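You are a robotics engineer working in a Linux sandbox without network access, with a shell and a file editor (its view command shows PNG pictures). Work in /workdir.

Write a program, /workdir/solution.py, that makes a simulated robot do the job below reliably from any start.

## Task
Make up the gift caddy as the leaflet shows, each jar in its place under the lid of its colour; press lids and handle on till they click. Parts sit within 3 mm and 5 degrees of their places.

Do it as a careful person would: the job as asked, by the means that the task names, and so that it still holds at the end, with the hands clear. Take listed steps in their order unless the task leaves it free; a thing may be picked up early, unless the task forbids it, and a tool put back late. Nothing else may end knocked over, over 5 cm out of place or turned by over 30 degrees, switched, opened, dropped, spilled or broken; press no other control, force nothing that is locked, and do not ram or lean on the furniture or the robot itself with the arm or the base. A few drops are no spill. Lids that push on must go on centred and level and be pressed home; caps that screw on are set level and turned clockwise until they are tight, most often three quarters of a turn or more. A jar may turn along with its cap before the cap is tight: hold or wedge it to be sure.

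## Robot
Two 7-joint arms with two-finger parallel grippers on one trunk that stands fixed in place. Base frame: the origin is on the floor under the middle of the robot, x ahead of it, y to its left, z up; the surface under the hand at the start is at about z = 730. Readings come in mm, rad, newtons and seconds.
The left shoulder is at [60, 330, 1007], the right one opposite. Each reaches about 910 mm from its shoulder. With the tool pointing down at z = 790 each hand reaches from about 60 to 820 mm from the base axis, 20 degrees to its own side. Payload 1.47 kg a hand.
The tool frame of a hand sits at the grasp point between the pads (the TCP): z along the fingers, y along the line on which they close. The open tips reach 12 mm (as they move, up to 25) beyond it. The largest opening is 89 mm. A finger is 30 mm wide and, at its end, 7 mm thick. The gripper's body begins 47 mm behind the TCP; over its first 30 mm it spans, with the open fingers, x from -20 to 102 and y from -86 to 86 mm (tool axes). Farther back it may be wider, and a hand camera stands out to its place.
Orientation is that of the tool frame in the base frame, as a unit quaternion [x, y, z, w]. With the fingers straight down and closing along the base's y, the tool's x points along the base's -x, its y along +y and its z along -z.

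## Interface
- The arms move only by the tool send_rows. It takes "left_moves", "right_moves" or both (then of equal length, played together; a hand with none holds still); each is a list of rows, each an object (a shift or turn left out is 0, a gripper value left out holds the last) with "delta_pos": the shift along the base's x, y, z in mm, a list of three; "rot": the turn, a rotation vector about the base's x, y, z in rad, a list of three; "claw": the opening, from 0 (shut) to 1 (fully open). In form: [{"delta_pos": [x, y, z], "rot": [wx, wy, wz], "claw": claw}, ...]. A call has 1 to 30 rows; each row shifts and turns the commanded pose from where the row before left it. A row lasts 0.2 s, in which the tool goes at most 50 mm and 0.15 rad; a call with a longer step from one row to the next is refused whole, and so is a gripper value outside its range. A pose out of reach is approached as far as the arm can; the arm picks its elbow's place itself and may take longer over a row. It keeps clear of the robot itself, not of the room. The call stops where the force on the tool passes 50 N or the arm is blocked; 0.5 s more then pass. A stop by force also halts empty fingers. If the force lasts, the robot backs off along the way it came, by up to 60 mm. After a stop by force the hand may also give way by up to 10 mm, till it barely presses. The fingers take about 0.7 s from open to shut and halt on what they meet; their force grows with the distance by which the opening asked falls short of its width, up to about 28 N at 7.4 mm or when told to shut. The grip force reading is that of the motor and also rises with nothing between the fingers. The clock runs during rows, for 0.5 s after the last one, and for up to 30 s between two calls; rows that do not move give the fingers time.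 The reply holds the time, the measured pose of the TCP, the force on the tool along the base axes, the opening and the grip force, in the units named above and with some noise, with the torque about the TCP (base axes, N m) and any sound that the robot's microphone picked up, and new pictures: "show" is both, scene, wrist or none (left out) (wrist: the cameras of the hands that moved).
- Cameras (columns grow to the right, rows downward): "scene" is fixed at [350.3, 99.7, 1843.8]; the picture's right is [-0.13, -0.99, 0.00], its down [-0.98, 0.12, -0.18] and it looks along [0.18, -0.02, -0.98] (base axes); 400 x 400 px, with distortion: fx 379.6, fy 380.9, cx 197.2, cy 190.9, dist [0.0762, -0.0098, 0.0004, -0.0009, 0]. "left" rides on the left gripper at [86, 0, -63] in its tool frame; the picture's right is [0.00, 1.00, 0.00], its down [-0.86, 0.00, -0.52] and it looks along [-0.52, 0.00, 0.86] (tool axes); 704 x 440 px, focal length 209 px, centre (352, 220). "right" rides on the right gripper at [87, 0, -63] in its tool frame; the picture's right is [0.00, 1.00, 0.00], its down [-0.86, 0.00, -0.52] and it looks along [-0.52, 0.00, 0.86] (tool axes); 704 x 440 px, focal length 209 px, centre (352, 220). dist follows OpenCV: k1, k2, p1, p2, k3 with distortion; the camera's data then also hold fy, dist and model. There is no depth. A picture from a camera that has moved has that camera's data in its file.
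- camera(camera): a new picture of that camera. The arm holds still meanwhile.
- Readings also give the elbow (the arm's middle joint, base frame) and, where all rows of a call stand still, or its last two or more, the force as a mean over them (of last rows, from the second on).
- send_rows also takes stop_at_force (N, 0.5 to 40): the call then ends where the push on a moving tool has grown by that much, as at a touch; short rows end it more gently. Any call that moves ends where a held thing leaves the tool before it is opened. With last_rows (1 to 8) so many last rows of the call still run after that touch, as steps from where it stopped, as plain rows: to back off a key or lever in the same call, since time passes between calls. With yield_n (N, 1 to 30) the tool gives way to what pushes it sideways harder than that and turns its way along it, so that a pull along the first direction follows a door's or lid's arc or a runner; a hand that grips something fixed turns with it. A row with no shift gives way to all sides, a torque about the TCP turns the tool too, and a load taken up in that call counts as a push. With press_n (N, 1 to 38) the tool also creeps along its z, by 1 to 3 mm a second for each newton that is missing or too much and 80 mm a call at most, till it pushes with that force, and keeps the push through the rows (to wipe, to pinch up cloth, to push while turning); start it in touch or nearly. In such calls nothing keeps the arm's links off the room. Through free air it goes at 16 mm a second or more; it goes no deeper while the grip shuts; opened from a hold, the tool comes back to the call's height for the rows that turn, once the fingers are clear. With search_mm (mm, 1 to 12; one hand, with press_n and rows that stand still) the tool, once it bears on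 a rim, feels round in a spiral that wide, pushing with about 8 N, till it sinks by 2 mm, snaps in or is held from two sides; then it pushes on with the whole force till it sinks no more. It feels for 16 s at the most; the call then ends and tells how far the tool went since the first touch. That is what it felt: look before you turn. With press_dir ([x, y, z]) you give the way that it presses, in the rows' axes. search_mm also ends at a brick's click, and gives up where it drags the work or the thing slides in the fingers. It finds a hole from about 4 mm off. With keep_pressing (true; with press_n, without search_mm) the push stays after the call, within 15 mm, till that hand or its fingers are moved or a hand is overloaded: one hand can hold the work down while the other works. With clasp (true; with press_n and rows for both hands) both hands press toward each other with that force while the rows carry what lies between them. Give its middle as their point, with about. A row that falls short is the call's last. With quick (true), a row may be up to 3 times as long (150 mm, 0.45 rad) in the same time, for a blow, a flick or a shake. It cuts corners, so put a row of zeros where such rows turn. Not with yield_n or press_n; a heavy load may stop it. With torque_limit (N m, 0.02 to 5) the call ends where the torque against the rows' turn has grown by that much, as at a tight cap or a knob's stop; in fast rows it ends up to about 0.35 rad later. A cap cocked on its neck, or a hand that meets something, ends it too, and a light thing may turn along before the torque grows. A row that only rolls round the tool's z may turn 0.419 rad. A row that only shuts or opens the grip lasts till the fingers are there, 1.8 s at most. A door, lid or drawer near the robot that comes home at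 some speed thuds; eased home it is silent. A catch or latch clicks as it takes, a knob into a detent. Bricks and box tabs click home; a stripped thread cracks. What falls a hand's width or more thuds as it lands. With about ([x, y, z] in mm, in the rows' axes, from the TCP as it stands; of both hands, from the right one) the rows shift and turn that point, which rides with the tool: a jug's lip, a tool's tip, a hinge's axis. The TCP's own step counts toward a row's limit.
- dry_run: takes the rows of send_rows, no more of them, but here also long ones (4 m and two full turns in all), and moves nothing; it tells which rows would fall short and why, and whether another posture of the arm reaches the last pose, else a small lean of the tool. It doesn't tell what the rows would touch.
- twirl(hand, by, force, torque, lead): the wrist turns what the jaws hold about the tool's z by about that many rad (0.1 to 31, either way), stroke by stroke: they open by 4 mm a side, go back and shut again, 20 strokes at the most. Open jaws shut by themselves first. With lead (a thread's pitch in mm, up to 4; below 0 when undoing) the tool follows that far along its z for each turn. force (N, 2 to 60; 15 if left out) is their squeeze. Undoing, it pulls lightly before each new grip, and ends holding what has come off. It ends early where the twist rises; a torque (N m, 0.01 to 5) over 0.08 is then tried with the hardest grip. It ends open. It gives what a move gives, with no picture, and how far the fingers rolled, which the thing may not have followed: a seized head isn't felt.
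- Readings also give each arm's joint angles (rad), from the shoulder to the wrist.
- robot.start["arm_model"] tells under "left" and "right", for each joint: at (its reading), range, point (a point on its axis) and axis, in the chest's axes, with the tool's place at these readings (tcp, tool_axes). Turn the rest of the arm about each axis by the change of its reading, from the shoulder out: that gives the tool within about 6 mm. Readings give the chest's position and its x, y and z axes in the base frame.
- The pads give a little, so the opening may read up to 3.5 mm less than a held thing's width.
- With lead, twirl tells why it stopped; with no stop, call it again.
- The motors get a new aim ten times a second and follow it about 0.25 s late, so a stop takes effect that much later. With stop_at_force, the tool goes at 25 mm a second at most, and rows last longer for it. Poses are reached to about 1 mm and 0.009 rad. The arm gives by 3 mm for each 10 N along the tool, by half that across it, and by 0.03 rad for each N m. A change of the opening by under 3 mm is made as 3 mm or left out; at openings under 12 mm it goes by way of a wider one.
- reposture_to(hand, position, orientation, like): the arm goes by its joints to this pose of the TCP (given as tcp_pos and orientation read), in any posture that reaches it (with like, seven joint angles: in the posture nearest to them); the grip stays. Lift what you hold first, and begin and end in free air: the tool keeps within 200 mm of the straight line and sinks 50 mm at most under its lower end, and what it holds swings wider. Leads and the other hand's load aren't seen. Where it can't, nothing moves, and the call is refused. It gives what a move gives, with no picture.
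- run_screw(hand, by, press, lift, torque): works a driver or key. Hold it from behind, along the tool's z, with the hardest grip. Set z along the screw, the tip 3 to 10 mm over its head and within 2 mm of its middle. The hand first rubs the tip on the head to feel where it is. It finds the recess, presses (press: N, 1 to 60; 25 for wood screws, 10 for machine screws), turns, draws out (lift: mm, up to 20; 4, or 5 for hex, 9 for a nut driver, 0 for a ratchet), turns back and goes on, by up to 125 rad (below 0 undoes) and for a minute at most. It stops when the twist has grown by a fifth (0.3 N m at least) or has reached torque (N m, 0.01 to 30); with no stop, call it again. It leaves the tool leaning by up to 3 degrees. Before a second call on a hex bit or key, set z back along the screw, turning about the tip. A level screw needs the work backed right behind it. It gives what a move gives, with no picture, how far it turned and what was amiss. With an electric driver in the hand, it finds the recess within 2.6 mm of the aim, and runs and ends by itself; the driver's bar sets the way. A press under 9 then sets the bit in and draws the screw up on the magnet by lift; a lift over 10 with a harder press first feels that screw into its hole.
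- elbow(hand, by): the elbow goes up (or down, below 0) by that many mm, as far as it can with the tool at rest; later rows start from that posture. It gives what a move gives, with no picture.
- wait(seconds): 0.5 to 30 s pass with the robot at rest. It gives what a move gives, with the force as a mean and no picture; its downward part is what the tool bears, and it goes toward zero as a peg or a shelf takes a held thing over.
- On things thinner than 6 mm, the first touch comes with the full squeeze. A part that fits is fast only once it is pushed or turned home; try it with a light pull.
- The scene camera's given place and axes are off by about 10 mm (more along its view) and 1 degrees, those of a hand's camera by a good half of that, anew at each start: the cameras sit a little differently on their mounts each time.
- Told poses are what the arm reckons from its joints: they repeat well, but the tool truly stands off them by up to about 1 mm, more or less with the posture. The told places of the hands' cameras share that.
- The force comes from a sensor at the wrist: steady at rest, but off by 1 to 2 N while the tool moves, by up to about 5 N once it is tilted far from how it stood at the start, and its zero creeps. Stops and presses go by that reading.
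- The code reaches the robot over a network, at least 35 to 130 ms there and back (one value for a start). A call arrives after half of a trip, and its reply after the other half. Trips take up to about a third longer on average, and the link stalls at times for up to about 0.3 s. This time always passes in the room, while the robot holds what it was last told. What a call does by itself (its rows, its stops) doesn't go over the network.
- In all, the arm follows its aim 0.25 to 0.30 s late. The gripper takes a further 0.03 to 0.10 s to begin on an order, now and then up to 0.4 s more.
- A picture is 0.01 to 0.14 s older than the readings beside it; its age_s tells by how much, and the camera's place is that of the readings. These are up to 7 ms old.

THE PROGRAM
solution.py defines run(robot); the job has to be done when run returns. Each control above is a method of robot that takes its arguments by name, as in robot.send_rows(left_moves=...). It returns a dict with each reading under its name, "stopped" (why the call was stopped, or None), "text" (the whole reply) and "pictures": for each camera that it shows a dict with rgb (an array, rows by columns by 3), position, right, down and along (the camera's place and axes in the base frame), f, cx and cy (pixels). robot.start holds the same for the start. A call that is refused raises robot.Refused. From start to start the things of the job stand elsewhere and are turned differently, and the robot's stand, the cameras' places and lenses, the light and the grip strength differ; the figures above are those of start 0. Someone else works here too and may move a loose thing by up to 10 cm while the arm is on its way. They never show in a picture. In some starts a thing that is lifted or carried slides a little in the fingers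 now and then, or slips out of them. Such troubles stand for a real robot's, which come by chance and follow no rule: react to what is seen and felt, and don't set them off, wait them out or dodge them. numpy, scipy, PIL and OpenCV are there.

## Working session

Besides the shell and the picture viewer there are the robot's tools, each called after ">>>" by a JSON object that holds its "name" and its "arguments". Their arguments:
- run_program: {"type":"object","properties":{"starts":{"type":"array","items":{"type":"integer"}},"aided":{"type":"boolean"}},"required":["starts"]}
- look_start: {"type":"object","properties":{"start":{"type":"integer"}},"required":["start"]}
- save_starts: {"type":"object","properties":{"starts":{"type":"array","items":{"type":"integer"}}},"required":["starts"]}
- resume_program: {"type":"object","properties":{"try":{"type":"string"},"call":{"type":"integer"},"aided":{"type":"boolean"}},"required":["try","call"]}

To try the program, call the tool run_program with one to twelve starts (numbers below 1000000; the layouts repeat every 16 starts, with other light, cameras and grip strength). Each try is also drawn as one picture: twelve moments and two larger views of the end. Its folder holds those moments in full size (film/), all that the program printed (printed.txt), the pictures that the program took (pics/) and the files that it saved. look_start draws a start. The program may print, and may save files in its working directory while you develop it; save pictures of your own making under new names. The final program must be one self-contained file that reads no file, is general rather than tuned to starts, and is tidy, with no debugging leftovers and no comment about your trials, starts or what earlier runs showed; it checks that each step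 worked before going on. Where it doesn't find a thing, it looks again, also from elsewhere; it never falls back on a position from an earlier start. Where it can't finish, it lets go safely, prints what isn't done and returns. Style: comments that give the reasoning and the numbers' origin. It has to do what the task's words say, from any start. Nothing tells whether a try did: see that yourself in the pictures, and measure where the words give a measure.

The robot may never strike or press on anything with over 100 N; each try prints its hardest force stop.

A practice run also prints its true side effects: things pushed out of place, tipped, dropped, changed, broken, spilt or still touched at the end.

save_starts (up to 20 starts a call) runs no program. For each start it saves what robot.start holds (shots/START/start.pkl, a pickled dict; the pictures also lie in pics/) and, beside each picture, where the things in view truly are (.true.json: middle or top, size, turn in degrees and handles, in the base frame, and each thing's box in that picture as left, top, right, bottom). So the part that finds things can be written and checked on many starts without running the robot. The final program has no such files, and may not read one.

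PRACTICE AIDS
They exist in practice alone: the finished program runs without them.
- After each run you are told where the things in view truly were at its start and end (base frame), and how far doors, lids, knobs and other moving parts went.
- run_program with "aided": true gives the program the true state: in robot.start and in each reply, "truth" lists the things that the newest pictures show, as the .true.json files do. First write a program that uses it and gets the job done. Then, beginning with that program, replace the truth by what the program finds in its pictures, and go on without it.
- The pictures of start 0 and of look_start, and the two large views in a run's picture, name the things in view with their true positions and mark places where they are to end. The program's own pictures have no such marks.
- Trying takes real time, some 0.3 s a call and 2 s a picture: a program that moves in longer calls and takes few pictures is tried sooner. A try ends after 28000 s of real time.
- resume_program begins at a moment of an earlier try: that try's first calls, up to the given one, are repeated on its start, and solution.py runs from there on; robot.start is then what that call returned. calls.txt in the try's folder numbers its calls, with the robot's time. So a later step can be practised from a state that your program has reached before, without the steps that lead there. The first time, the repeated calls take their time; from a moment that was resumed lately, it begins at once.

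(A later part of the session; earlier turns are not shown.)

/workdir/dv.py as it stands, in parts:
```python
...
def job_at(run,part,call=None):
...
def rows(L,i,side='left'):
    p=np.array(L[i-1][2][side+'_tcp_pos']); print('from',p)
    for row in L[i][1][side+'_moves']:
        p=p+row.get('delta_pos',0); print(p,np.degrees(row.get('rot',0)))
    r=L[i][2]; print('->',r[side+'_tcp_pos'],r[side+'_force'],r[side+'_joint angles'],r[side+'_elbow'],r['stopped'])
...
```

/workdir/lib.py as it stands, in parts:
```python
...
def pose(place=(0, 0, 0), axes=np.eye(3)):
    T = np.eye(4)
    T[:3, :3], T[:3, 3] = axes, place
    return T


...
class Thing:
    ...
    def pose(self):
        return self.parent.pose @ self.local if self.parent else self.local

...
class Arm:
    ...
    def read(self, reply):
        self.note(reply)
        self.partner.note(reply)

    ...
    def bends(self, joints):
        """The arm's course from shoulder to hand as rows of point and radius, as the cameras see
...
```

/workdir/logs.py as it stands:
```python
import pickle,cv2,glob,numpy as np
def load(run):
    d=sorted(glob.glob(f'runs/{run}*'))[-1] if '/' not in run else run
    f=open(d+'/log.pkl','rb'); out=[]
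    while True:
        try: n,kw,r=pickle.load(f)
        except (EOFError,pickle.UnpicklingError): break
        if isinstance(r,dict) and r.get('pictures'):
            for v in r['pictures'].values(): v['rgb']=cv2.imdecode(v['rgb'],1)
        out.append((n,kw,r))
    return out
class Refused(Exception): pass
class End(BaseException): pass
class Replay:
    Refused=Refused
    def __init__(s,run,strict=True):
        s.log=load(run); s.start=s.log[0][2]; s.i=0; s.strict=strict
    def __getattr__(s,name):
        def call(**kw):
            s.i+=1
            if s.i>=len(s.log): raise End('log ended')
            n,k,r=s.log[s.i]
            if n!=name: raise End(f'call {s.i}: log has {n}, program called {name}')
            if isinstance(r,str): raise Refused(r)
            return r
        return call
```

View /workdir/runs/060_start143/film.png

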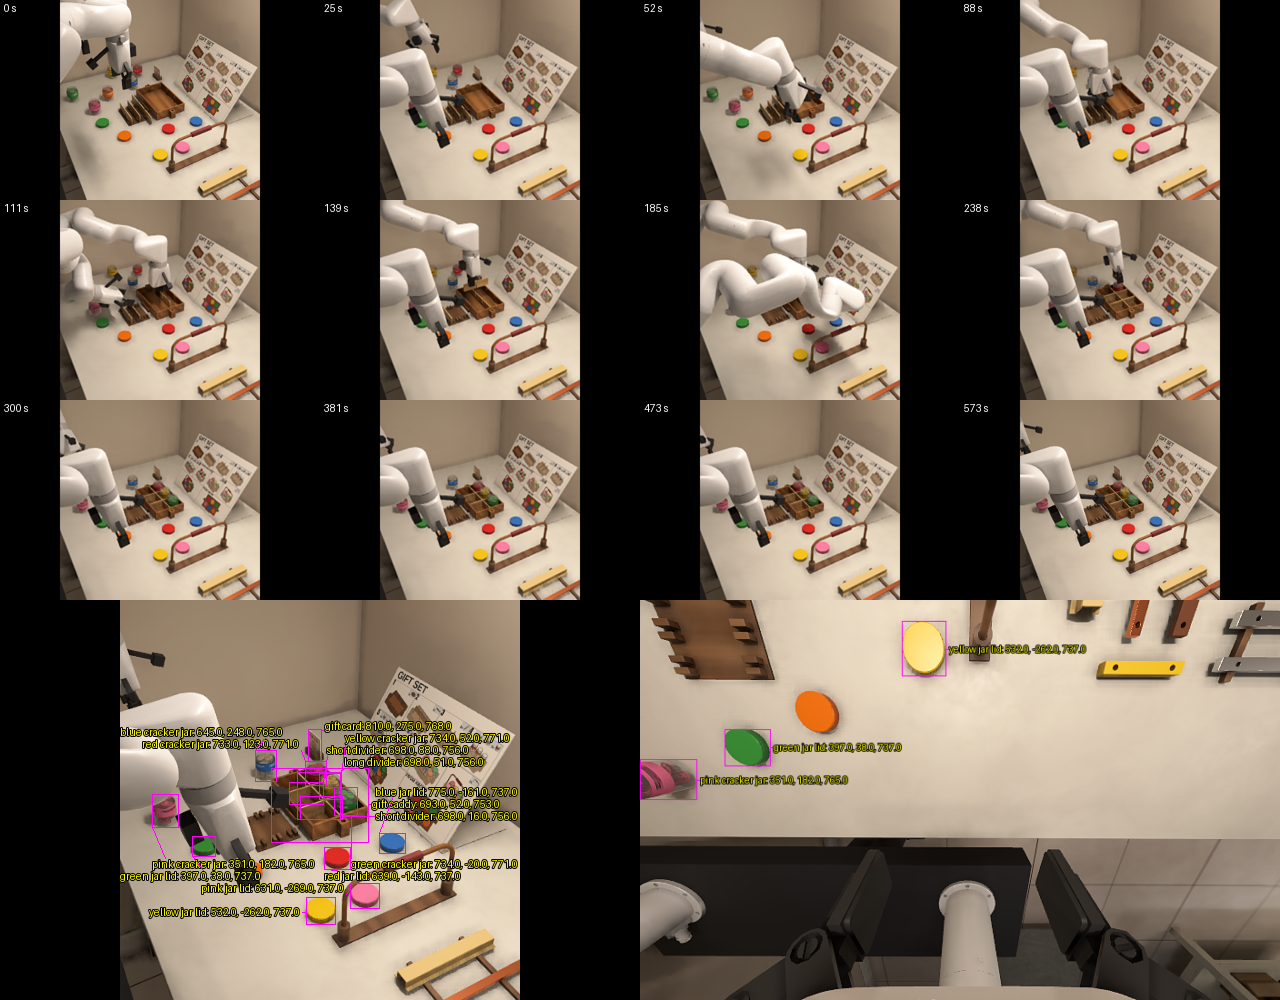

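```bash
cd /workdir && cat src/75_table.py src/20_kinematics.py
```

```text
# ---------------------------------------------------------------- what stands where

# The leaflet's plan of the jars, back row first and from left to right, in the caddy's frame.
CELLS = dict(red=(36, 72), yellow=(36, 0), green=(36, -72), pink=(-36, 72), blue=(-36, 0), orange=(-36, -72))
LID_HOME = 60.0         # a closed lid's underside above the jar's
LIDS_TOP = FLOOR + LID_HOME + LID_HEIGHT
CARD_FALL = 8.0         # the card slides the last mm by itself, where the lids leave no room for a finger
HANDLE_HOME = 10.0
# From its seat to where a card stands on the pocket's front wall and leans on the caddy's rim.
PERCHED = pose((0, -3.5, POCKET_TOP - POCKET_FLOOR), spin(X, -10))

# Where the left camera goes to see the table (place, yaw, tilt, roll); the right one mirrors it.
# The turns about all three axes are what reveals the camera's mount.
SURVEY = [((560, 250, 1090), 0, 30, 0), ((700, 260, 1060), 0, 48, 0), ((620, 100, 1070), -45, 25, 15),
          ((520, 120, 1050), -90, 10, 0), ((560, 330, 1050), 55, 15, -15), ((480, 200, 1080), -20, 38, -18),
          ((600, 60, 1020), -10, 5, 0)]
TOP = (270, -620), (1010, 720)      # the corners of the part of the table where the kit is laid out
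WHOLE_TOP = (190, -620), (1010, 720)    # a jar can roll right up to the front edge

TUMBLING = dict(x=4, y=4, z=4, roll=8, pitch=4, yaw=4)      # the spans of a fit in all freedoms
SLOTTED = dict(x=3, y=1, z=6, roll=3, pitch=3)              # those for a flat part in its slot


def overviews(arm, offset=(0, 0, 0)):
    """The tool's poses for a look over the table."""
    return [pose(np.add(place, offset) * (1, arm.sign, 1) - axes @ CAMERA_AT, axes) for place, yaw, tilt, roll in SURVEY
            for axes in [tool_axes(arm.sign * yaw, tilt, arm.sign * roll)]]


def search(plan, shape, base, levels, yaws, count):
    """The likeliest poses of a shape, each fitted to the views, with its support."""
    spans = dict(x=5, y=5, yaw=3) if len(yaws) > 1 else dict(x=5, y=5)
    return [fit(shape, T, plan.views, spans) for T in plan.places_for(shape, base, levels, yaws, count)]


class Table:
    """The arms, the kit and all that is in their way."""

    def __init__(self, robot):
        self.robot, self.arms = robot, [Arm(robot, "left"), Arm(robot, "right")]
        self.arms[1].partner, self.arms[0].partner = self.arms
        self.caddy = Thing("caddy", CADDIES)
        self.dividers = [Thing("long divider", LONG, standing(0, 0, FLOOR, 90), "pale"),
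                         Thing("first short divider", SHORT, standing(0, 36, FLOOR), "pale"),
                         Thing("second short divider", SHORT, standing(0, -36, FLOOR), "pale")]
        self.jars = [Thing(f"{colour} jar", JARS, standing(*cell, FLOOR), colour) for colour, cell in CELLS.items()]
        self.lids = [Thing(f"{jar.colour} lid", LIDS, raised(jar.seat, LID_HOME), jar.colour) for jar in self.jars]
        self.card = Thing("card", CARDS, standing(-78.5, 0, POCKET_FLOOR, -90))
        self.handle = Thing("handle", HANDLES, standing(0, 0, HANDLE_HOME, 90), "red")
        self.parts = [*self.dividers, *self.jars, *self.lids, self.card, self.handle]
        self.fixtures, self.ground, self.rack, self.leaflet = [], [], [], None

    def solids(self, *but):
        """All that is known to stand there, but for some things and whatever rides with them."""
        things = [thing for thing in [self.caddy] + self.parts
                  if thing.local is not None and thing not in but and thing.parent not in but]
        return self.fixtures + [solid for thing in things for solid in thing.solids()]

    def obstacles(self, arm, *but, other_rests=False):
        return self.solids(arm, *but) + arm.partner.solids(other_rests) + self.ground

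    def look(self, arm):
        return arm.view(arm.picture(), arm.pose, arm.partner.hand())

    def survey(self):
        """Finds the cameras' mounts and everything on the table; if need be, from more places."""
        views, points = [], []
        # The left elbow may begin right next to the wall.
        self.arms[0].leave_wall()
        for arm in self.arms[::-1]:
            arm.swing(arm.rest, arm.rest_joints)
            arm.grip(WIDE_OPEN)
        # What is still faint after a second round will be seen from nearer before it is gripped.
        for offset, least in (((0, 0, 0), SURE + 0.04), ((-70, -30, -20), FAINT + 0.03)):
            for arm in self.arms:
                pictures, tools = [], []
                for T in overviews(arm, offset):
                    if any(arm.swing(T, joints) for joints in arm.linkage.postures(T)):
                        pictures.append(arm.picture())
                        tools.append(arm.pose)
                arm.swing(arm.rest, arm.rest_joints)
                arm.mount, seen = calibrate(pictures, tools, arm.mount)
                arm.white = white_of(map(arm.view, pictures, tools))
                points.append(seen)
                views += map(arm.view, pictures, tools)
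            plan = Plan(views, *TOP)
            missing = self.identify(plan, least)
            if not missing:
                self.leaflet = find_leaflet(np.vstack(points), views, self.caddy.pose[:3, 3])
                self.fixtures += LEAFLET.at(self.leaflet)
                self.add_wall(find_wall(plan))
                self.ground = [Clutter(plan, self.solids()), box((200, 1200), (-1500, 1500), (TABLE - 40, TABLE))]
                return
        raise Trouble("can't find the " + ", ".join(missing))

    def add_wall(self, wall):
        self.fixtures.append(wall)
        for arm in self.arms:
            arm.linkage.leftmost = wall.T[1, 3] - wall.half[1] - 170

    def identify(self, plan, least):
        """Finds the kit in a plan of the whole table, and tells what lacks the least support."""
        views, base, missing = plan.views, TABLE + STAND_FLOOR, []
        for thing in self.parts:
            thing.local = None

        def best(name, found):
            T, support = max(found, key=lambda pair: pair[1], default=(pose(), 0))
            dbg(name, T[:3, 3], round(yaw_of(T), 1), round(support, 2))
            if support < least:
                missing.append(name)
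            return T

        self.caddy.put(CADDIES.right_way(best("caddy", search(plan, CADDY, TABLE, (RIM,), range(0, 180, 3), 3)), views))
        # A flat part alone looks like any straight edge, so each is searched for with its stand.
        filled = sum((shape.moved(slot) for shape, slot in RACK_SLOTS), RACK)
        rack = best("dividers", search(plan, filled, base, (40, -2), range(0, 360, 3), 3))
        for divider, (shape, slot) in zip(self.dividers, RACK_SLOTS):
            divider.put(fit(shape, rack @ slot, views, dict(x=8, y=2, yaw=1))[0])
        self.handle.put(best("handle", search(plan, HANDLE + HANDLE_STAND, base, (BAR, 35.5, -2), range(0, 180, 3), 3)))
        self.rack = RACK.at(rack)
        self.fixtures = self.rack + HANDLE_STAND.at(self.handle.pose)
        # The card has play in its stand, so it is fitted once more by itself.
        stands = search(plan, CARD + CARD_STAND, base, (68, 14.5, -4), range(0, 180, 6), 12)
        card = best("card", [fit(CARD, T, views, dict(x=3, y=3), CARD_STAND.at(T))
                             for T, _ in stands if self.has_room(CARD, T)])
        self.card.put(CARDS.right_way(card, views))
        self.fixtures += CARD_STAND.at(card)
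        for things in (self.jars, self.lids):
            kind = things[0].kind
            found = [(T, support) for T, support in search(plan, kind.shape, TABLE, kind.levels, (0,), 16)
                     if support > least and self.has_room(kind.shape, T)]
            tints = [tint_at(kind.paint, T, views, kind.shape.at(T)) for T, _ in found]
            errors = np.array([[mismatch(tint, thing.colour) for tint in tints] for thing in things])
            # A lid faintly resembles the jar of its colour; a tenth more support outweighs a better hue.
            costs = np.where(errors < 1, errors - [10 * support for _, support in found], 1)
            named = {i: j for i, j in zip(*linear_sum_assignment(costs)) if errors[i, j] < 1}
            for i, thing in enumerate(things):
                if i in named:
                    thing.put(found[named[i]][0])
                else:
                    missing.append(thing.name)
            dbg([(thing.colour, *thing.pose[:2, 3].round().astype(int).tolist()) for thing in things if thing.local is not None])
        return missing

    def fitted(self, thing, views, spans, frame=None, guess=None, kind=None):
        """A thing's pose as new views show it, and its support. The fit starts from its known pose
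        and the spans count in a level frame there, unless others are given."""
        guess = thing.pose if guess is None else guess
        frame = standing(*guess[:3, 3], yaw_of(guess)) if frame is None else frame
        local = inverse(frame) @ guess
        riders = [solid for part in self.parts if part.parent is thing
                  for solid in part.kind.shape.at(guess @ part.local)]
        T, support = fit((kind or thing.kind).shape.moved(local), frame, views, spans, self.solids(thing) + riders)
        return T @ local, support

    def refit(self, thing, views, spans, near=0):
        """Corrects a thing's pose from new views, and tells whether they bear it out."""
        T, support = self.fitted(thing, views, spans)
        dbg(f"  fit {thing.name}: {support:.2f}", (T - thing.pose)[:3, 3], np.degrees(turn_between(thing.pose, T)), truth=(thing, T))
        # Faint edges, such as a clear jar's from above, will do if they are just where expected.
        is_near = np.linalg.norm((T - thing.pose)[:3, 3]) < max(near, thing.kind.near)
        seen = support > (FAINT if is_near else thing.kind.sure)
        if seen:
            thing.put(T, thing.parent)
        return seen

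    def has_room(self, shape, T, *but):
        """Whether a shape at T rests on something and is a thing of its own, not some known thing
        seen again: a clear jar's foot looks much like a lid, and the caddy's wall like a divider."""
        points, solids = carry(T, shape.skin[:, :3]), self.solids(*but)
        height, gaps = points[:, 2].min() - TABLE, np.array([solid.distance(points) for solid in solids])
        if height < -12 or min(gaps.min(), height) > 10:
            return False
        if shape in (LONG_DIVIDER, SHORT_DIVIDER):
            # It is only 4 mm thick, and may lie face to face with something.
            return np.percentile(gaps.min(axis=0), 75) > 3
        if shape is LID and height > 0.5:
            # It is hollow, so off the table it can hang right over the rack's posts.
            gaps = gaps[[solid not in self.rack for solid in solids]]
        return np.median(gaps.min(axis=0)) > 5

    def sightings(self, thing, views, guesses, spans, astray):
        """Support and pose for those guesses at a thing that the views bear out."""
        def possible(T):
            # The leaflet shows the lids nearly life-size; a fit to those reaches through its face.
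            if BEHIND_LEAFLET.placed(self.leaflet).distance(carry(T, kind.shape.skin[:, :3])).min() < 0:
                return False
            # Where a thing would be all but hidden, any stray edge would bear it out.
            tint = thing.colour and tint_at(kind.paint, T, views, kind.shape.at(T) + self.solids(thing), 0.2)
            # In the caddy's shade a divider takes on the dark wood's hue.
            return ((not thing.colour or mismatch(tint, thing.colour) < 1 + 0.25 * (thing in self.dividers))
                    and self.has_room(kind.shape, T, thing, *astray))

        for T in guesses:
            kind = thing.upright_kind.when(T)
            if possible(T):
                for _ in range(2):
                    frame = T @ pose(kind.shape.edges[:, :3].mean(axis=0))
                    frame = frame if spans is TUMBLING else pose(frame[:3, 3])
                    T, support = self.fitted(thing, views, spans, frame, T, kind)
                dbg("  candidate", thing.name, T[:3, 3], T[:3, 2], round(support, 2), truth=(thing, T))
                if support > SURE and possible(T):
                    yield support, kind.right_way(T, views)

    def standing_still(self, thing, plan, astray):
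        """The sightings of a thing that has only been moved."""
        kind = thing.upright_kind
        base = TABLE + STAND_FLOOR * (thing in (self.card, self.handle))
        guesses = plan.places_for(kind.shape, base, kind.levels, (0,) if kind.is_round else range(0, 180, 3), 40)
        if thing is self.card and thing.origin is not None:
            # Any straight edge looks like its top, but away from the caddy it can stand only in its stand.
            guesses = [T for T in guesses if np.linalg.norm((T - thing.origin)[:3, 3]) < 25]
        return list(self.sightings(thing, plan.views, guesses, dict(x=6, y=6, yaw=4), astray))

    def in_cells(self, jar, views):
        """The sightings of a jar that has dropped into a free cell, either way up. The wood tinges
        its label there, so the crackers have to tell the colour."""
        for cell in (self.caddy.pose @ other.seat for other in self.jars if other is jar or not other.done):
            if mismatch(tint_at(CRACKERS, cell, views, self.solids(jar)), jar.colour) < 1:
                for guess in (cell, cell @ swung(X, 180, JAR_HEIGHT / 2 * UP)):
                    T, support = self.fitted(jar, views, dict(x=7, y=7), cell, guess, JARS.when(guess))
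                    dbg("  in cell", T[:3, 3], round(support, 2), truth=(jar, T))
                    if support > SURE:
                        yield support, T

    def at_pocket(self, views):
        """The sighting of the card in its pocket or, if that fits clearly better, on it. Its upright
        edges fit either pose."""
        seat = self.caddy.pose @ self.card.seat
        low, high = (self.fitted(self.card, views, SLOTTED, guess=seat @ T) for T in (pose(), PERCHED))
        dbg("  low, high", round(low[1], 2), round(high[1], 2))
        T, support = high if high[1] > low[1] + 0.08 else low
        return [(support, T)] * (support > SURE)

    def tumbled(self, thing, plan, astray):
        """The sightings of a thing that may have fallen in any way. Those fits that are free to tilt
        count a little less, and less still where they leave some of the colour uncovered."""
        kind = thing.upright_kind
        outline = Silhouette(kind.paint, thing.colour, plan.views, self.solids(thing, *astray))
        # Shade and shine shift a hue by up to 30 degrees, and some crackers are as pale as the dividers.
        alike = [part for part in self.jars + self.lids + [self.handle]
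                 if abs(COLOURS[part.colour][0] - COLOURS[thing.colour][0]) < 30]
        for part in alike + (self.dividers + self.jars) * (thing in self.dividers):
            if part is not thing:
                outline.discount(carry(part.pose, part.kind.shape.skin[:, :3]))
        for _ in range(3):
            guesses = outline.search(plan.corner, plan.places[-1, -1])
            best, most = guesses[0], max(1e-6, outline.score(guesses[0]))
            dbg("  scores", best[:3, 3], np.round([100 * outline.score(T) / most for T in guesses]))
            # The colour doesn't tell up from down, nor where the handle's legs are.
            rolls = range(0, 360, 10) if thing is self.handle else (0, 180)
            guesses = [T @ swung(X, roll, outline.middle) for T in guesses[:12 // len(rolls) or 1] for roll in rolls]
            found = [(support - 1.08 + outline.score(T) / most, T)
                     for support, T in self.sightings(thing, plan.views, guesses, TUMBLING, astray)]
            # Most likely it rests squarely, on one of its ends or sides: on the table, or across the rack.
            if kind.is_round:
                turns = [np.eye(3), spin(X, 180)] + [spin(UP, yaw) @ spin(Y, 90) for yaw in range(0, 180, 30)]
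                levels = [0]
            else:
                turns = [spin(UP, yaw_of(best)) @ spin(X, roll) for roll in range(0, 360, 90)]
                levels = [0, STAND_FLOOR + RACK_POSTS] * (thing in self.dividers)
            rests = [kind.shape.resting(axes, TABLE + level) for axes in turns for level in levels]
            guesses = [shifted(T, carry(best - T, outline.middle) * (1, 1, 0)) for T in rests]
            spans = dict(x=10, y=10, yaw=15 if kind.is_round else 3)
            for support, T in self.sightings(thing, plan.views, guesses, spans, astray):
                if kind.is_round or clearance(carry(T, kind.shape.skin), self.solids(thing, *astray)) > -1.5:
                    found.append((support, T))
            if found:
                break
            outline.discount(carry(best, kind.paint[:, :3]))
        return found

    def locate(self, thing, plan, *astray):
        """The best sighting of a thing in a plan, in a list that is empty if there is none."""
        def weighed(merit, T):
            # Crackers show edges everywhere, but their saturation is about 0.3, a label's 0.5 and more.
            label = tint_at(JARS.paint, T, plan.views, JAR.at(T) + self.solids(thing)) if thing in self.jars else 1
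            return merit * min(1, abs(label) / 0.5), T

        found = [] if thing in self.dividers else self.standing_still(thing, plan, astray)
        if thing in self.jars:
            found += self.in_cells(thing, plan.views)
        if thing is self.card and thing.origin is not None:
            found += self.at_pocket(plan.views)
        if thing.colour and not any(weighed(*seen)[0] > SURE + 0.15 for seen in found):
            found += self.tumbled(thing, plan, astray)
        found = sorted(itertools.starmap(weighed, found), key=lambda seen: seen[0])
        dbg("  merits", thing.name, [round(float(merit), 2) for merit, _ in found[-5:]], truth=(thing, found[-1][1]) if found else None)
        return [(merit, T) for merit, T in found[-1:] if merit > 0]


# ---------------------------------------------------------------- arm kinematics

class Linkage:
    """The joints of one arm, from the model that the robot tells at the start."""

    def __init__(self, start, side):
        model = start["arm_model"][side]
        chest = pose(start["chest position"], np.array(start["chest axes"]).T)
        self.zero, self.limits = np.array(model["at"]), np.array(model["range"])
        self.points = carry(chest, model["point"])
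        self.axes = unit(np.array(model["axis"]) @ chest[:3, :3].T)
        self.tool = chest @ pose(model["tcp"], np.array(model["tool_axes"]).T)
        self.shoulder = self.points[0]
        # The wrist joint sits behind the TCP and to one side of the tool's axis.
        wrist = carry(inverse(self.tool), self.points[5])
        self.wrist_back, self.wrist_aside = -wrist[2], np.hypot(wrist[0], wrist[1])
        # How far to the left the elbow may go; until the room is known, no farther than the shoulders.
        self.leftmost = abs(self.shoulder[1]) - 5

    def forward(self, q):
        """The tool's pose, and a point and the direction of each joint's axis."""
        turns = Rotation.from_rotvec(self.axes * (q - self.zero)[:, None]).as_matrix()
        R, t = np.eye(3), np.zeros(3)
        points, axes = np.empty((7, 3)), np.empty((7, 3))
        for i, turn in enumerate(turns):
            points[i], axes[i] = R @ self.points[i] + t, R @ self.axes[i]
            R = R @ turn
            t = points[i] - R @ self.points[i]
        return pose(t, R) @ self.tool, points, axes

    def stretch(self, T):
        """The least distance from shoulder to wrist joint with which the tool takes this pose."""
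        out = T[:3, 3] - self.wrist_back * T[:3, 2] - self.shoulder
        along = out @ T[:3, 2]
        return np.hypot(along, np.linalg.norm(out - along * T[:3, 2]) - self.wrist_aside)

    def follow(self, q, goal, elbow_normal=None):
        """Joints for goal by least joint motion from q, as the robot follows rows; None if there
        are none. With elbow_normal the elbow is also brought into the plane across that."""
        for _ in range(40):
            T, points, axes = self.forward(q)
            # Lengths in metres, so that they weigh about as much as the angles.
            J = np.vstack([np.cross(axes, T[:3, 3] - points).T / 1000, axes.T])
            miss = np.r_[(goal[:3, 3] - T[:3, 3]) / 1000, turn_between(T, goal)]
            arrived = np.linalg.norm(miss) < 5e-4
            if elbow_normal is not None:
                swing = np.cross(axes, points[3] - points) @ elbow_normal * (np.arange(7) < 3)
                J = np.vstack([J, swing / 1000])
                miss = np.r_[miss, (self.shoulder - points[3]) @ elbow_normal / 1000]
            if arrived and np.linalg.norm(miss) < 2e-3:
                inside = (q > self.limits[:, 0] + 0.05) & (q < self.limits[:, 1] - 0.05)
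                return q if inside.all() else None
            step = J.T @ np.linalg.solve(J @ J.T + 1e-5 * np.eye(len(J)), miss)
            q = q + step * min(1, 0.4 / np.abs(step).max())
        return None

    def postures(self, goal):
        """Joints for goal with the elbow up, and then with it leaning more and more to the right,
        away from the wall along the table's left side."""
        out = goal[:3, 3] - self.wrist_back * goal[:3, 2] - self.shoulder
        bearing = np.degrees(np.arctan2(out[1], out[0]))
        roll = wrapped(np.degrees(np.arctan2(goal[0, 1], -goal[1, 1])) - bearing)
        sense = np.sign(self.axes[0, 2])
        guess = np.array([sense * np.radians(bearing), 0.4, 0, 1.8, 0, 1.0, -sense * np.radians(roll)])
        for lean in (0, 8, 16, 26, 38):
            q = self.follow(guess, goal, spin(unit(out), lean) @ unit(np.cross(UP, out)))
            # If it leans, it leans well over: from a nearly upright upper arm it would swing wildly.
            if q is not None and self.forward(q)[1][3, 1] < self.leftmost and (lean == 0 or abs(q[1]) > 0.55):
                if abs(q[2]) > np.pi / 2:
                    # Half a turn of joints 1 and 3 with joint 2 mirrored is the same posture, off the limits.
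                    q[:3] = q[0] - np.pi * np.sign(q[0]), -q[1], q[2] - np.pi * np.sign(q[2])
                yield q
```

```bash
cd /workdir && grep -v -e candidate -e scores runs/060_start143/dbg.txt | cut -c1-200 | awk '$1>=135 && $1<=161'; cat src/70_arm.py; cat dv.py tmp/t136.py; ls runs/060_start143 | head -40
```

```text
137   295   fit pink jar: 0.08 [-1.7 -1.1  0. ] [ 0.  0.  0.]
137   295 TROUBLE the pink jar has been moved
137   295 find again pink jar
144   312   merits pink jar [0.41, 0.41]
147   323    [stop] stopped in row 2 (left hand): the arm was blocked (forearm on something outside); the commanded pose is now the measured one
147   323 TROUBLE the left hand didn't get there: stopped in row 2 (left hand): the arm was blocked (forearm on something outside); the commanded pose is now the measured one
147   323 find again pink jar
157   341   merits pink jar [0.44, 0.45]
160   354    [stop] stopped in row 2 (left hand): the arm was blocked (forearm on something outside); the commanded pose is now the measured one
160   354 TROUBLE the left hand didn't get there: stopped in row 2 (left hand): the arm was blocked (forearm on something outside); the commanded pose is now the measured one
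160   354 find again pink jar


# ---------------------------------------------------------------- one arm

class Trouble(Exception):
    """A step did not work out."""


class Impasse(Trouble):
    """A step can't be done, so that trying it again is of no use."""


class Arm:
    """Moves one arm and keeps its latest readings. Every move starts from the measured pose, so
    what a stop or a sagging load did to the commanded pose never adds up."""

    FARTHEST, NEAREST = 637.0, 215.0     # shoulder to wrist, with some bend left in the elbow

    def __init__(self, robot, side):
        self.robot, self.side, self.sign = robot, side, 1 if side == "left" else -1
        self.linkage = Linkage(robot.start, side)
        self.rest = pose((350, self.sign * 320, 980), tool_axes(0, 10))
        self.rest_joints = next(self.linkage.postures(self.rest))
        self.load, self.white, self.partner = None, None, None
        self.clicked, self.hindered, self.mishaps = False, False, 0     # since it has last gripped something
        self.note(robot.start)
        self.idle_force = self.force
        told = robot.start["pictures"][side]
        axes = Rotation.from_matrix(np.c_[told["right"], told["down"], told["along"]]).as_matrix()
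        self.mount = inverse(self.pose) @ pose(told["position"], axes)

    def read(self, reply):
        self.note(reply)
        self.partner.note(reply)

    def note(self, reply):
        own = {key[len(self.side) + 1:]: value for key, value in reply.items() if key.startswith(self.side + "_")}
        self.pose = pose(own["tcp_pos"], Rotation.from_quat(own["orientation"]).as_matrix())
        self.force, self.joints = np.array(own["force"]), np.array(own["joint angles"])
        self.opening, self.stopped = own["opening"], reply["stopped"]
        self.clicked |= "snap" in (reply.get("heard") or "")

    def send(self, rows, **options):
        for first in range(0, len(rows), 30):
            reply = self.robot.send_rows(**{self.side + "_moves": rows[first:first + 30]}, **options)
            self.read(reply)
            if self.stopped:
                break
        return reply

    def move(self, *goals, step=35.0, guard=None):
        """Goes straight from pose to pose, `step` mm a row; with a guard (N) only until it feels
        that much. Tells whether it went the whole way."""
        if all(steps_between(self.pose, goal, 2.5) == 1 for goal in goals) and not guard:
            return True
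        rows = []
        for A, B in zip((self.pose, *goals), goals):
            count = steps_between(A, B, step)
            rows += [dict(delta_pos=list((B - A)[:3, 3] / count), rot=list(turn_between(A, B) / count))] * count
        self.send(rows, **({"stop_at_force": guard} if guard else {}))
        return not self.stopped

    def swing(self, goal, joints):
        """Goes by the joints, which also puts the elbow in its place. Tells whether it got there."""
        try:
            self.read(self.robot.reposture_to(hand=self.side, position=list(goal[:3, 3]), like=list(joints),
                                              orientation=list(Rotation.from_matrix(goal[:3, :3]).as_quat())))
        except self.robot.Refused:
            return False
        return not self.stopped

    def leave_wall(self):
        """Sets the upper arm upright, with the hand 0.4 rad toward the middle. On that way the elbow's
        lean only shrinks, whereas a direct swing to the rest may take it farther out first. An elbow
        that hangs inward comes up where it is, or the hand would sink, and then leans to the front."""
        hangs, roll = self.joints[1] > 0.2, self.joints[6] / 2
        for turn, lean, bend in [(1.3 * self.joints[0], 0, 1.9), (0, 0.3, 1.6)] if hangs else [(0, 0, 1.9)]:
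            joints = np.array([turn, lean, 0.4 - turn, bend, 0, np.pi - bend - lean, roll])
            self.swing(self.linkage.forward(joints)[0], joints)

    def grip(self, opening):
        if abs(opening - self.opening) > 1.5:
            self.send([dict(claw=min(1.0, opening / WIDE_OPEN))])

    def press(self, most, deepest):
        """Pushes straight down until it hears a click (True), or feels `most` N or has sunk by
        `deepest` mm (False), and eases off again.

        The arm gives about 1 mm for each newton, mostly at its shoulder. So the push is made as a
        turn about the shoulder, and what still pulls sideways is taken out from step to step;
        otherwise the hand would drag the work along."""
        anchor, lever = self.pose, self.pose[:3, 3] - self.linkage.shoulder
        turn = 3.5 * np.cross(UP, lever) / (lever[:2] @ lever[:2])
        total = np.r_[-(self.force - self.idle_force)[2] * UP, 0, 0, 0]
        while not self.clicked and total[2] > -2 * most - deepest:
            push, off = self.force - self.idle_force, (anchor - self.pose)[:3, 3]
            if push[2] > most or off[2] > deepest:
                break
            shift = np.cross(turn, lever) + (0.7 * off + 0.12 * push) * (1, 1, 0)
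            self.send([dict(delta_pos=list(shift), rot=list(turn))])
            total += np.r_[shift, turn]
            dbg("   press", self.force - self.idle_force, (self.pose - anchor)[:3, 3], self.clicked)
            if self.stopped:
                return self.clicked     # a stop eases off by itself
        # The hand stays as deep as it has sunk, or it would lift the work.
        total[2] += max(0, (anchor - self.pose)[2, 3] - 1)
        self.send([dict(delta_pos=list(-total[:3] / 4), rot=list(-total[3:] / 4))] * 4)
        return self.clicked

    def wipe(self, shift):
        """Goes along at 20 mm a second, pressing down with 5 N."""
        count = int(np.linalg.norm(shift) / 4)
        rows = [dict(delta_pos=[0, 0, 0])] * 4 + [dict(delta_pos=list(shift / count))] * count
        self.send(rows, press_n=5, press_dir=[0, 0, -1], yield_n=15)

    def picture(self):
        # A picture is up to 0.14 s older than its readings, so the hand first comes to rest.
        reply = self.send([dict(delta_pos=[0, 0, 0])] * 2, show="wrist")
        self.idle_force = self.force
        return reply["pictures"][self.side]

    def view(self, picture, tool, hidden_by=()):
        own = [solid.placed(tool) for solid in fingers(self.opening) + HAND_BODY[:1]]
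        return View(picture, tool @ self.mount, own + list(hidden_by), self.white)

    def reaches(self, T, spare=0):
        return self.NEAREST + spare < self.linkage.stretch(T) < self.FARTHEST - spare

    def is_resting(self):
        return np.linalg.norm((self.pose - self.rest)[:3, 3]) < 15

    def bearing(self, place):
        """The direction (degrees) from the shoulder to a place."""
        out = place - self.linkage.shoulder
        return np.degrees(np.arctan2(out[1], out[0]))

    def bends(self, joints):
        """The arm's course from shoulder to hand as rows of point and radius, as the cameras see
        it. The housings of elbow and wrist stand out along their axes, to the arm's own side."""
        T, points, axes = self.linkage.forward(joints)
        elbow, wrist, out = points[3], points[5], self.sign * axes
        forearm = out[4] * np.sign(out[4] @ (wrist - elbow))
        return np.array([(*points[1], 62), (*elbow, 60), (*(elbow + 78 * out[3]), 66),
                         (*(wrist - 275 * forearm + 65 * out[3]), 48), (*(wrist - 250 * forearm), 48),
                         (*(wrist - 165 * forearm), 42), (*(wrist + 62 * out[5]), 42), (*wrist, 44),
                         (*carry(T, -self.linkage.wrist_back * UP), 44), (*carry(T, -170 * UP), 44)])

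    def links(self, joints):
        """The arm as a string of balls, no more than 35 mm apart."""
        bends = self.bends(joints)
        return np.vstack([np.linspace(a, b, int(np.linalg.norm(b - a) / 35) + 2) for a, b in zip(bends, bends[1:])])

    def hand(self, T=None):
        T = self.pose if T is None else T
        return [solid.placed(T) for solid in fingers(self.opening) + HAND_BODY + [HAND_CAMERA]]

    def solids(self, at_rest=False):
        T, joints = (self.rest, self.rest_joints) if at_rest else (self.pose, self.joints)
        bends = self.bends(joints)
        return self.hand(T) + [tube(a[3] + 10, a[:3], b[:3]) for a, b in zip(bends, bends[1:])]

    def skin(self, slide=0):
        """The hand with what it holds, in the tool frame; the load also as if it had slid down."""
        held = [carry(inverse(self.pose) @ raised(self.load.pose, -by), self.load.kind.shape.skin)
                for by in {0, slide} if self.load]
        return np.vstack([hand_skin(round(self.opening))] + held)
import logs,pickle,glob,numpy as np,lib
from sv import *
np.set_printoptions(precision=1,suppress=True,linewidth=190)
lib.dbg=lambda *a,**k: print('   dbg',*a)
class R:
    Refused=Exception
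def job_at(run,part,call=None):
    d=sorted(glob.glob(f'runs/{run}*'))[-1]; L=logs.load(d); st=pickle.load(open(f'{d}/state_{part:02d}.pkl','rb'))
    r=R(); r.start=dict(L[0][2],**st['start']); off=0
    if L[0][2]['t']>1:
        r.start['pictures']={h: dict(position=[0,0,0],right=X,down=Y,along=UP) for h in('left','right')}
        off=min(pickle.load(open(f,'rb'))['n'] for f in glob.glob(d+'/state_*'))
    J=Job(r); lib._restore(J,st); L=[None]*off+L
    for a in J.arms:
        if a.white is None and not off: a.white=white_of([view_at(J,L,i) for i in [i for i in range(1,45) if isinstance(L[i][2],dict) and list(L[i][2].get('pictures') or ())==[a.side]][:7]])
    for a in J.arms: a.read(L[call or st['n']][2])
    return J,L
def view_at(J,L,i):
    r=L[i][2]
    for a in J.arms: a.read(r)
    a=[a for a in J.arms if a.side in r['pictures']][0]
    return a.view(r['pictures'][a.side],a.pose,a.partner.hand())
def rows(L,i,side='left'):
    p=np.array(L[i-1][2][side+'_tcp_pos']); print('from',p)
    for row in L[i][1][side+'_moves']:
        p=p+row.get('delta_pos',0); print(p,np.degrees(row.get('rot',0)))
    r=L[i][2]; print('->',r[side+'_tcp_pos'],r[side+'_force'],r[side+'_joint angles'],r[side+'_elbow'],r['stopped'])
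KINDS=dict(jar=JARS,lid=LIDS,card=CARDS,handle=HANDLES,caddy=CADDIES)
def fits(run,key):
    d=sorted(glob.glob(f'runs/{run}*'))[-1]; L=logs.load(d); f=open(d+'/fits.pkl','rb'); out=[]
    off=0 if L[0][2]['t']<1 else min(pickle.load(open(g,'rb'))['n'] for g in glob.glob(d+'/state_*'))
    while True:
        try: r=pickle.load(f)
        except EOFError: break
        if not r['name'].endswith(key): continue
        r['views']=[View(L[n-off][2]['pictures'][side],cam,[Solid(*b) for b in blind]) for n,side,cam,blind in r['views'] if not r.update(n=n)]
        r['others']=[Solid(*b) for b in r['others']]; r['run']=run
        k=key.replace('jar','cracker'); h=dict(caddy=23,divider=20,cracker=35,lid=7,card=34,handle=72)[k]; r['mid']=np.array([-4*(k=='caddy'),0,h])
        c=[t for t in r['truth'] if k in t['name'] and (key not in('jar','lid') or r['name'].split()[0] in t['name'])]
        r['true']=min(c,key=lambda t:np.linalg.norm(carry(r['T'],r['mid'])-t['centre'])) if c else None
        out.append(r)
    return out
def redo(r,shape,spans=None):
    frame=r['T'] if r['frame'] is None else r['frame']; local=inverse(frame)@r['T']
    T,s=fit(shape.moved(local),frame,r['views'],spans or r['spans'],r['others']); T=T@local
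    return T,s,(carry(T,r['mid'])-r['true']['centre'] if r['true'] else np.full(3,np.nan))
def world(s):
    st=pickle.load(open(f'tmp/world{s}.pkl','rb')); r=R(); r.start=dict(st['first'],pictures={h: dict(position=[0,0,0],right=X,down=Y,along=UP) for h in('left','right')})
    J=Job(r); lib._restore(J,st)
    for a in J.arms: a.pose,a.joints,a.opening=a.rest,a.rest_joints,88.8
    return J
import logs,numpy as np,sys
np.set_printoptions(precision=2,suppress=True,linewidth=200)
L=logs.load(sys.argv[1]); off=int(sys.argv[2]); side=sys.argv[5] if len(sys.argv)>5 else 'left'
for i in range(int(sys.argv[3]),int(sys.argv[4])):
    n,kw,r=L[i-off]; rows=kw.get(side+'_moves',[])
    d=np.sum([x.get('delta_pos',[0,0,0]) for x in rows],axis=0) if rows else ''
    print(i,n,len(rows),d,{k:v for k,v in kw.items() if 'moves' not in k and k not in('position','like','orientation')},'->',r[side+'_tcp_pos'],r[side+'_force'],r[side+'_wrist_torque'],r[side+'_opening'],r[side+'_finger_force'],(r['stopped'] or '')[:110],r.get('heard'))
calls.txt
dbg.txt
film
film.png
fits.pkl
log.pkl
pics
printed.txt
solution.py
state_00.pkl
state_01.pkl
state_02.pkl
state_03.pkl
state_04.pkl
state_05.pkl
state_06.pkl
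```

```bash
cd /workdir && cat dev_log.py; grep -n "def find_wall" -A22 src/62_reading.py
```

```text
# ---- DEV ONLY: log every call
import pickle as _pk, time as _tm
_S = dict(t=0, truth=[], n=0, f=None)
def dbg(*a, truth=None, loud=False):
    s = ' '.join(str(x) for x in a)
    if truth and _S['truth']:
        thing, T = truth; key = thing.name.split()[-1].replace('jar', 'cracker')
        c = [t for t in _S['truth'] if key in t['name'] and (thing.colour in (None, 'pale') or key == 'handle' or thing.colour in t['name'])]
        h = dict(caddy=23, divider=20, cracker=35, lid=7, card=34, handle=72)[key]
        mid = carry(T, (-4 * (key == 'caddy'), 0, h))
        if c:
            t = min(c, key=lambda t: np.linalg.norm(mid - t['centre'])); s += f"  ERR {mid - t['centre']}"
    if _S['f'] is None: _S['f'] = open('dbg.txt', 'w')
    print(f"{_S['n']:3d} {_S['t']:5.0f} {s}", file=_S['f'], flush=True)
    if s.startswith('cpu'): print(f"{_S['n']} t{_S['t']:.0f} {s[:150]}")
class _Logged:
    def __init__(s, robot):
        s._r = robot; s.Refused = robot.Refused; s.start = robot.start; s._f = open('log.pkl', 'wb'); s._put('start', {}, robot.start)
    def _put(s, name, kw, r):
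        if isinstance(r, dict) and r.get('pictures'):
            r = dict(r, pictures={k: dict(v, rgb=cv2.imencode('.png', v['rgb'])[1]) for k, v in r['pictures'].items()})
        _pk.dump((name, kw, r), s._f); s._f.flush()
    def __getattr__(s, name):
        f = getattr(s._r, name)
        def call(**kw):
            _S['n'] += 1
            try: r = f(**kw)
            except s.Refused as e:
                s._put(name, kw, 'REFUSED ' + str(e)); dbg('   REFUSED', name, str(e)[:200], loud=True); raise
            s._put(name, kw, r); _S['t'] = r.get('t', _S['t'])
            if r.get('pictures') and r.get('truth'): _S['truth'] = r['truth']
            if r.get('stopped') and 'changed by' not in r['stopped']: dbg('   [stop]', r['stopped'][:150], loud=True)
            if r.get('heard'): dbg('   [heard]', r['heard'], loud=r['heard'] != 'snap')
            return r
        return call
RESUME = None; NOSAVE = False
def _state(job):
    own = {id(x): i for i, x in enumerate(job.arms + [job.caddy] + job.parts)}
    return dict(n=_S['n'], mounts=[a.mount for a in job.arms], idle=[a.idle_force for a in job.arms], white=[a.white for a in job.arms],
                things=[(own.get(id(t.parent)), t.local) for t in [job.caddy] + job.parts],
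                fixtures=[(s.T, s.half, s.is_round) for s in job.fixtures + job.ground[1:]], room=(job.ground[0].corner, job.ground[0].room.clip(0, 60).round().astype(np.uint8)),
                start={k: v for k, v in job.arms[0].robot.start.items() if k in ('arm_model', 'chest position', 'chest axes')})
def _restore(job, st):
    own = job.arms + [job.caddy] + job.parts
    for a, m, f in zip(job.arms, st['mounts'], st['idle']): a.mount, a.idle_force = m, f
    for a, w in zip(job.arms, st.get('white', ())): a.white = w
    for t, (p, l) in zip(own[2:], st['things']): t.parent, t.local = None if p is None else own[p], l
    S = [Solid(*x) for x in st['fixtures']]; c = Clutter.__new__(Clutter); c.corner, c.room = st['room'][0], np.where(st['room'][1] == 60, 80, st['room'][1]).astype(np.float32)
    job.fixtures, job.ground = S[:-2], [c, S[-1]]; job.add_wall(S[-2]); job.rack = S[:3]; job.leaflet = S[-3].T @ inverse(LEAFLET.solids[0].T)
_look = Table.look
def _tagged(job, arm):
    v = _look(job, arm); v.n, v.side = _S['n'], arm.side; return v
Table.look = _tagged
def _record(job, thing, views, spans, frame, T):
    plain = lambda S: [(s.T, s.half, s.is_round) for s in S]
    with open(_S.get('fits', 'fits.pkl'), 'ab') as f:
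        _pk.dump(dict(name=thing.name, T=T, frame=frame, spans=spans, held=thing.parent in job.arms, placed=thing.parent is job.caddy, others=plain(job.solids(thing)),
                      views=[(v.n, v.side, v.camera, plain(v.blind)) for v in views if hasattr(v, 'n')], truth=_S['truth']), f)
_fitted = Table.fitted
def _recorded(job, thing, views, spans, frame=None, guess=None, kind=None):
    if guess is None: _record(job, thing, views, spans, frame, thing.pose)
    return _fitted(job, thing, views, spans, frame, guess, kind)
Table.fitted = _recorded
_persist = Job.persist
def _saving(job, step, *how):
    if step == job.install:
        part = how[0]
        if RESUME and part.parent is job.caddy: return
        if 'fits' not in _S and not NOSAVE: _pk.dump(_state(job), open(f'state_{job.parts.index(part):02d}.pkl', 'wb'))
    return _persist(job, step, *how)
Job.persist = _saving
_run = run
def run(robot):
    np.set_printoptions(precision=1, suppress=True, linewidth=170, sign=' ')
    t = _tm.process_time()
    robot = _Logged(robot)
    if RESUME:
        import base64, zlib
        st = _pk.loads(zlib.decompress(base64.b64decode(RESUME))); _S['n'] = st['n']
        robot.start = dict(robot.start, **st['start'])
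        robot.start['pictures'] = {h: dict(position=[0, 0, 0], right=X, down=Y, along=UP) for h in ('left', 'right')}
        Job.survey = lambda job: _restore(job, st)
    job = Job(robot); job.run()
    if _S['truth']:
        r = robot.camera(camera='scene'); _pk.dump(r.get('truth'), open('end_truth.pkl', 'wb'))
    dbg('cpu', round(_tm.process_time() - t), loud=True)
157:def find_wall(plan):
158-    """The wall, which stands just beyond the long straight edge of the table on the left."""
159-    along_x = plan.edges(TABLE).real.mean(axis=1) * (plan.places[:, 0, 1] > 400)
160-    edge = plan.places[np.argmax(along_x), 0, 1] if along_x.max() > 0.25 else plan.places[-1, 0, 1]
161-    return box((-500, 1500), (edge + 18, edge + 300), (0, 2000))
162-
163-
164-class Clutter:
165-    """Whatever else lies on the table: the places where no view sees the bare top though no known
166-    thing hides it. It serves as a solid of a finger's length in height."""
167-
168-    T, reach, TOP = pose(), np.inf, TABLE + 45
169-
170-    def __init__(self, plan, known):
171-        bare = np.zeros(plan.size[::-1], bool)
172-        for view in plan.views:
173-            colours, weight = plan.laid(view, TABLE)
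174-            colours = colours / view.white
175-            bare |= (weight > 0.05) & (np.abs(tint(colours)) < 0.15) & (colours.max(axis=2) > 0.33)
176-        spots = np.c_[plan.places[~bare], np.full((~bare).sum(), TABLE + 2)]
177-        hidden = ~np.any([view.shows(spots, known) for view in plan.views], axis=0)
178-        bare[~bare] = hidden | (np.min([solid.distance(spots) for solid in known], axis=0) < 8)
179-        bare = cv2.morphologyEx(bare.astype(np.uint8), cv2.MORPH_CLOSE, np.ones((3, 3)))
```

```bash
cd /workdir && cat > tmp/t143.py <<'E'
from dv import *
np.set_printoptions(precision=2,suppress=True,linewidth=200)
J,L=job_at('060_start143',6)
a=J.arms[0]; wall=J.fixtures[-1]; print('wall face',wall.T[1,3]-wall.half[1],'leftmost',a.linkage.leftmost)
for i in range(136,152):
    n,kw,r=L[i]; a.read(r)
    B=a.bends(a.joints)
    print(i,n,len(kw.get('left_moves',[])),a.pose[:3,3].round(),a.joints,'elbow',r['left_elbow'],'maxy',(B[:,1]+B[:,3]).round(),(r['stopped'] or '')[:30])
    if n=='reposture_to': print('     like',np.array(kw['like']))
rows(L,147)
E
PYTHONPATH=.:$PYTHONPATH python tmp/t143.py
```

```text
wall face 498.0 leftmost 328.0
136 reposture_to 0 [398. 136. 840.] [ 0.54 -0.05 -0.02  2.51  0.    0.68 -0.  ] elbow [92.1, 312.1, 1302.2] maxy [392. 372. 446. 365. 301. 268. 270. 218. 181. 181.] 
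     like [ 0.52 -0.05  0.    2.51  0.    0.68 -0.  ]
137 send_rows 2 [398. 136. 839.] [ 0.54 -0.05 -0.02  2.51  0.    0.68 -0.01] elbow [92.1, 312.1, 1302.2] maxy [392. 372. 445. 365. 301. 268. 270. 218. 180. 180.] 
138 reposture_to 0 [370. 293. 934.] [-0.29 -0.51  0.03  2.68  0.67  1.12 -2.  ] elbow [-31.9, 301.1, 1288.9] maxy [392. 361. 443. 437. 380. 393. 471. 431. 470. 428.] 
     like [-0.3  -0.51  0.04  2.68  0.67  1.13 -2.  ]
139 send_rows 1 [370. 293. 934.] [-0.29 -0.51  0.03  2.68  0.66  1.12 -2.  ] elbow [-31.9, 301.1, 1288.9] maxy [392. 361. 443. 437. 380. 393. 471. 431. 470. 428.] 
140 send_rows 2 [370. 293. 934.] [-0.29 -0.51  0.03  2.68  0.66  1.12 -2.  ] elbow [-31.9, 301.1, 1288.9] maxy [392. 361. 443. 437. 380. 393. 471. 431. 470. 428.] 
141 send_rows 5 [339. 166. 934.] [-0.08 -0.69  0.3   2.81  0.91  1.   -1.74] elbow [-85.8, 301.9, 1264.8] maxy [392. 362. 444. 393. 329. 321. 365. 318. 342. 301.] 
142 reposture_to 0 [318. -17. 904.] [-0.35 -0.67  1.52  2.41 -0.13  0.73  1.61] elbow [-90.0, 219.1, 1238.9] maxy [392. 279. 309. 192. 160. 115.  52.  41. -31. -13.] 
     like [-0.35 -0.65  1.52  2.41 -0.14  0.73  1.63]
143 send_rows 5 [224.  72. 904.] [ 0.33 -0.85  1.16  2.74  0.02  0.89  1.64] elbow [-150.1, 349.9, 1217.0] maxy [392. 410. 430. 309. 283. 226. 141. 131.  59.  77.] 
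144 send_rows 2 [224.  72. 904.] [ 0.33 -0.85  1.17  2.74  0.02  0.89  1.64] elbow [-150.1, 349.9, 1217.0] maxy [392. 410. 430. 309. 282. 226. 140. 130.  58.  76.] 
145 reposture_to 0 [322. 307. 959.] [-0.25 -0.78  0.01  2.74  0.43  1.23 -1.75] elbow [-102.9, 287.0, 1251.9] maxy [392. 347. 429. 421. 363. 377. 467. 417. 445. 416.] 
     like [-0.28 -0.79  0.03  2.75  0.45  1.23 -1.77]
146 send_rows 2 [322. 307. 959.] [-0.25 -0.79  0.    2.75  0.44  1.22 -1.76] elbow [-105.2, 286.9, 1251.1] maxy [392. 347. 429. 421. 364. 377. 467. 417. 446. 417.] 
147 send_rows 23 [321. 314. 954.] [ 0.05 -0.82 -0.27  2.77  0.21  1.14 -1.54] elbow [-118.0, 353.1, 1244.2] maxy [392. 413. 495. 486. 424. 422. 486. 432. 449. 421.] stopped in row 2 (left hand): 
148 send_rows 4 [ 321.  314. 1055.] [ 0.07 -0.84 -0.24  2.5   0.21  1.41 -1.44] elbow [-123.0, 356.1, 1239.8] maxy [392. 416. 498. 487. 425. 425. 494. 438. 448. 420.] 
149 reposture_to 0 [ 272.  208. 1054.] [-0.11 -1.32  0.31  2.72  0.5   1.38 -0.5 ] elbow [-208.9, 284.9, 1127.0] maxy [392. 345. 426. 371. 308. 301. 358. 299. 300. 285.] 
     like [-0.15 -1.34  0.32  2.71  0.52  1.4  -0.54]
150 send_rows 3 [ 273.  209. 1019.] [-0.07 -1.37  0.34  2.83  0.53  1.31 -0.51] elbow [-214.9, 292.0, 1114.1] maxy [392. 352. 432. 374. 312. 303. 359. 300. 302. 286.] 
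151 send_rows 2 [ 273.  209. 1018.] [-0.07 -1.37  0.34  2.83  0.53  1.31 -0.51] elbow [-214.9, 292.0, 1114.1] maxy [392. 352. 432. 374. 312. 303. 359. 300. 302. 286.] 
from [322.1 307.4 959.2]
[322.1 307.4 959.2] [0. 0. 0.]
[319.95 277.48 959.2 ] [0. 0. 0.]
[317.8  247.55 959.2 ] [0. 0. 0.]
[312.3  237.04 956.85] [-0.6  -1.17  5.82]
[306.8  226.52 954.5 ] [-0.6  -1.17  5.82]
[301.29 216.   952.16] [-0.6  -1.17  5.82]
[295.79 205.48 949.81] [-0.6  -1.17  5.82]
[290.29 194.96 947.46] [-0.6  -1.17  5.82]
[284.79 184.44 945.11] [-0.6  -1.17  5.82]
[279.29 173.92 942.77] [-0.6  -1.17  5.82]
[273.79 163.4  940.42] [-0.6  -1.17  5.82]
[268.29 152.88 938.07] [-0.6  -1.17  5.82]
[262.79 142.36 935.72] [-0.6  -1.17  5.82]
[257.29 131.84 933.38] [-0.6  -1.17  5.82]
[251.78 121.32 931.03] [-0.6  -1.17  5.82]
[246.28 110.8  928.68] [-0.6  -1.17  5.82]
[240.78 100.28 926.33] [-0.6  -1.17  5.82]
[235.28  89.76 923.99] [-0.6  -1.17  5.82]
[229.78  79.24 921.64] [-0.6  -1.17  5.82]
[224.28  68.73 919.29] [-0.6  -1.17  5.82]
[202.06  88.89 919.29] [0. 0. 0.]
[179.85 109.05 919.29] [0. 0. 0.]
[179.85 109.05 904.29] [0. 0. 0.]
-> [321.1, 314.3, 954.4] [0.1, 0.6, 0.1] [0.051, -0.817, -0.271, 2.772, 0.209, 1.141, -1.543] [-118.0, 353.1, 1244.2] stopped in row 2 (left hand): the arm was blocked (forearm on something outside); the commanded pose is now the measured one
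```

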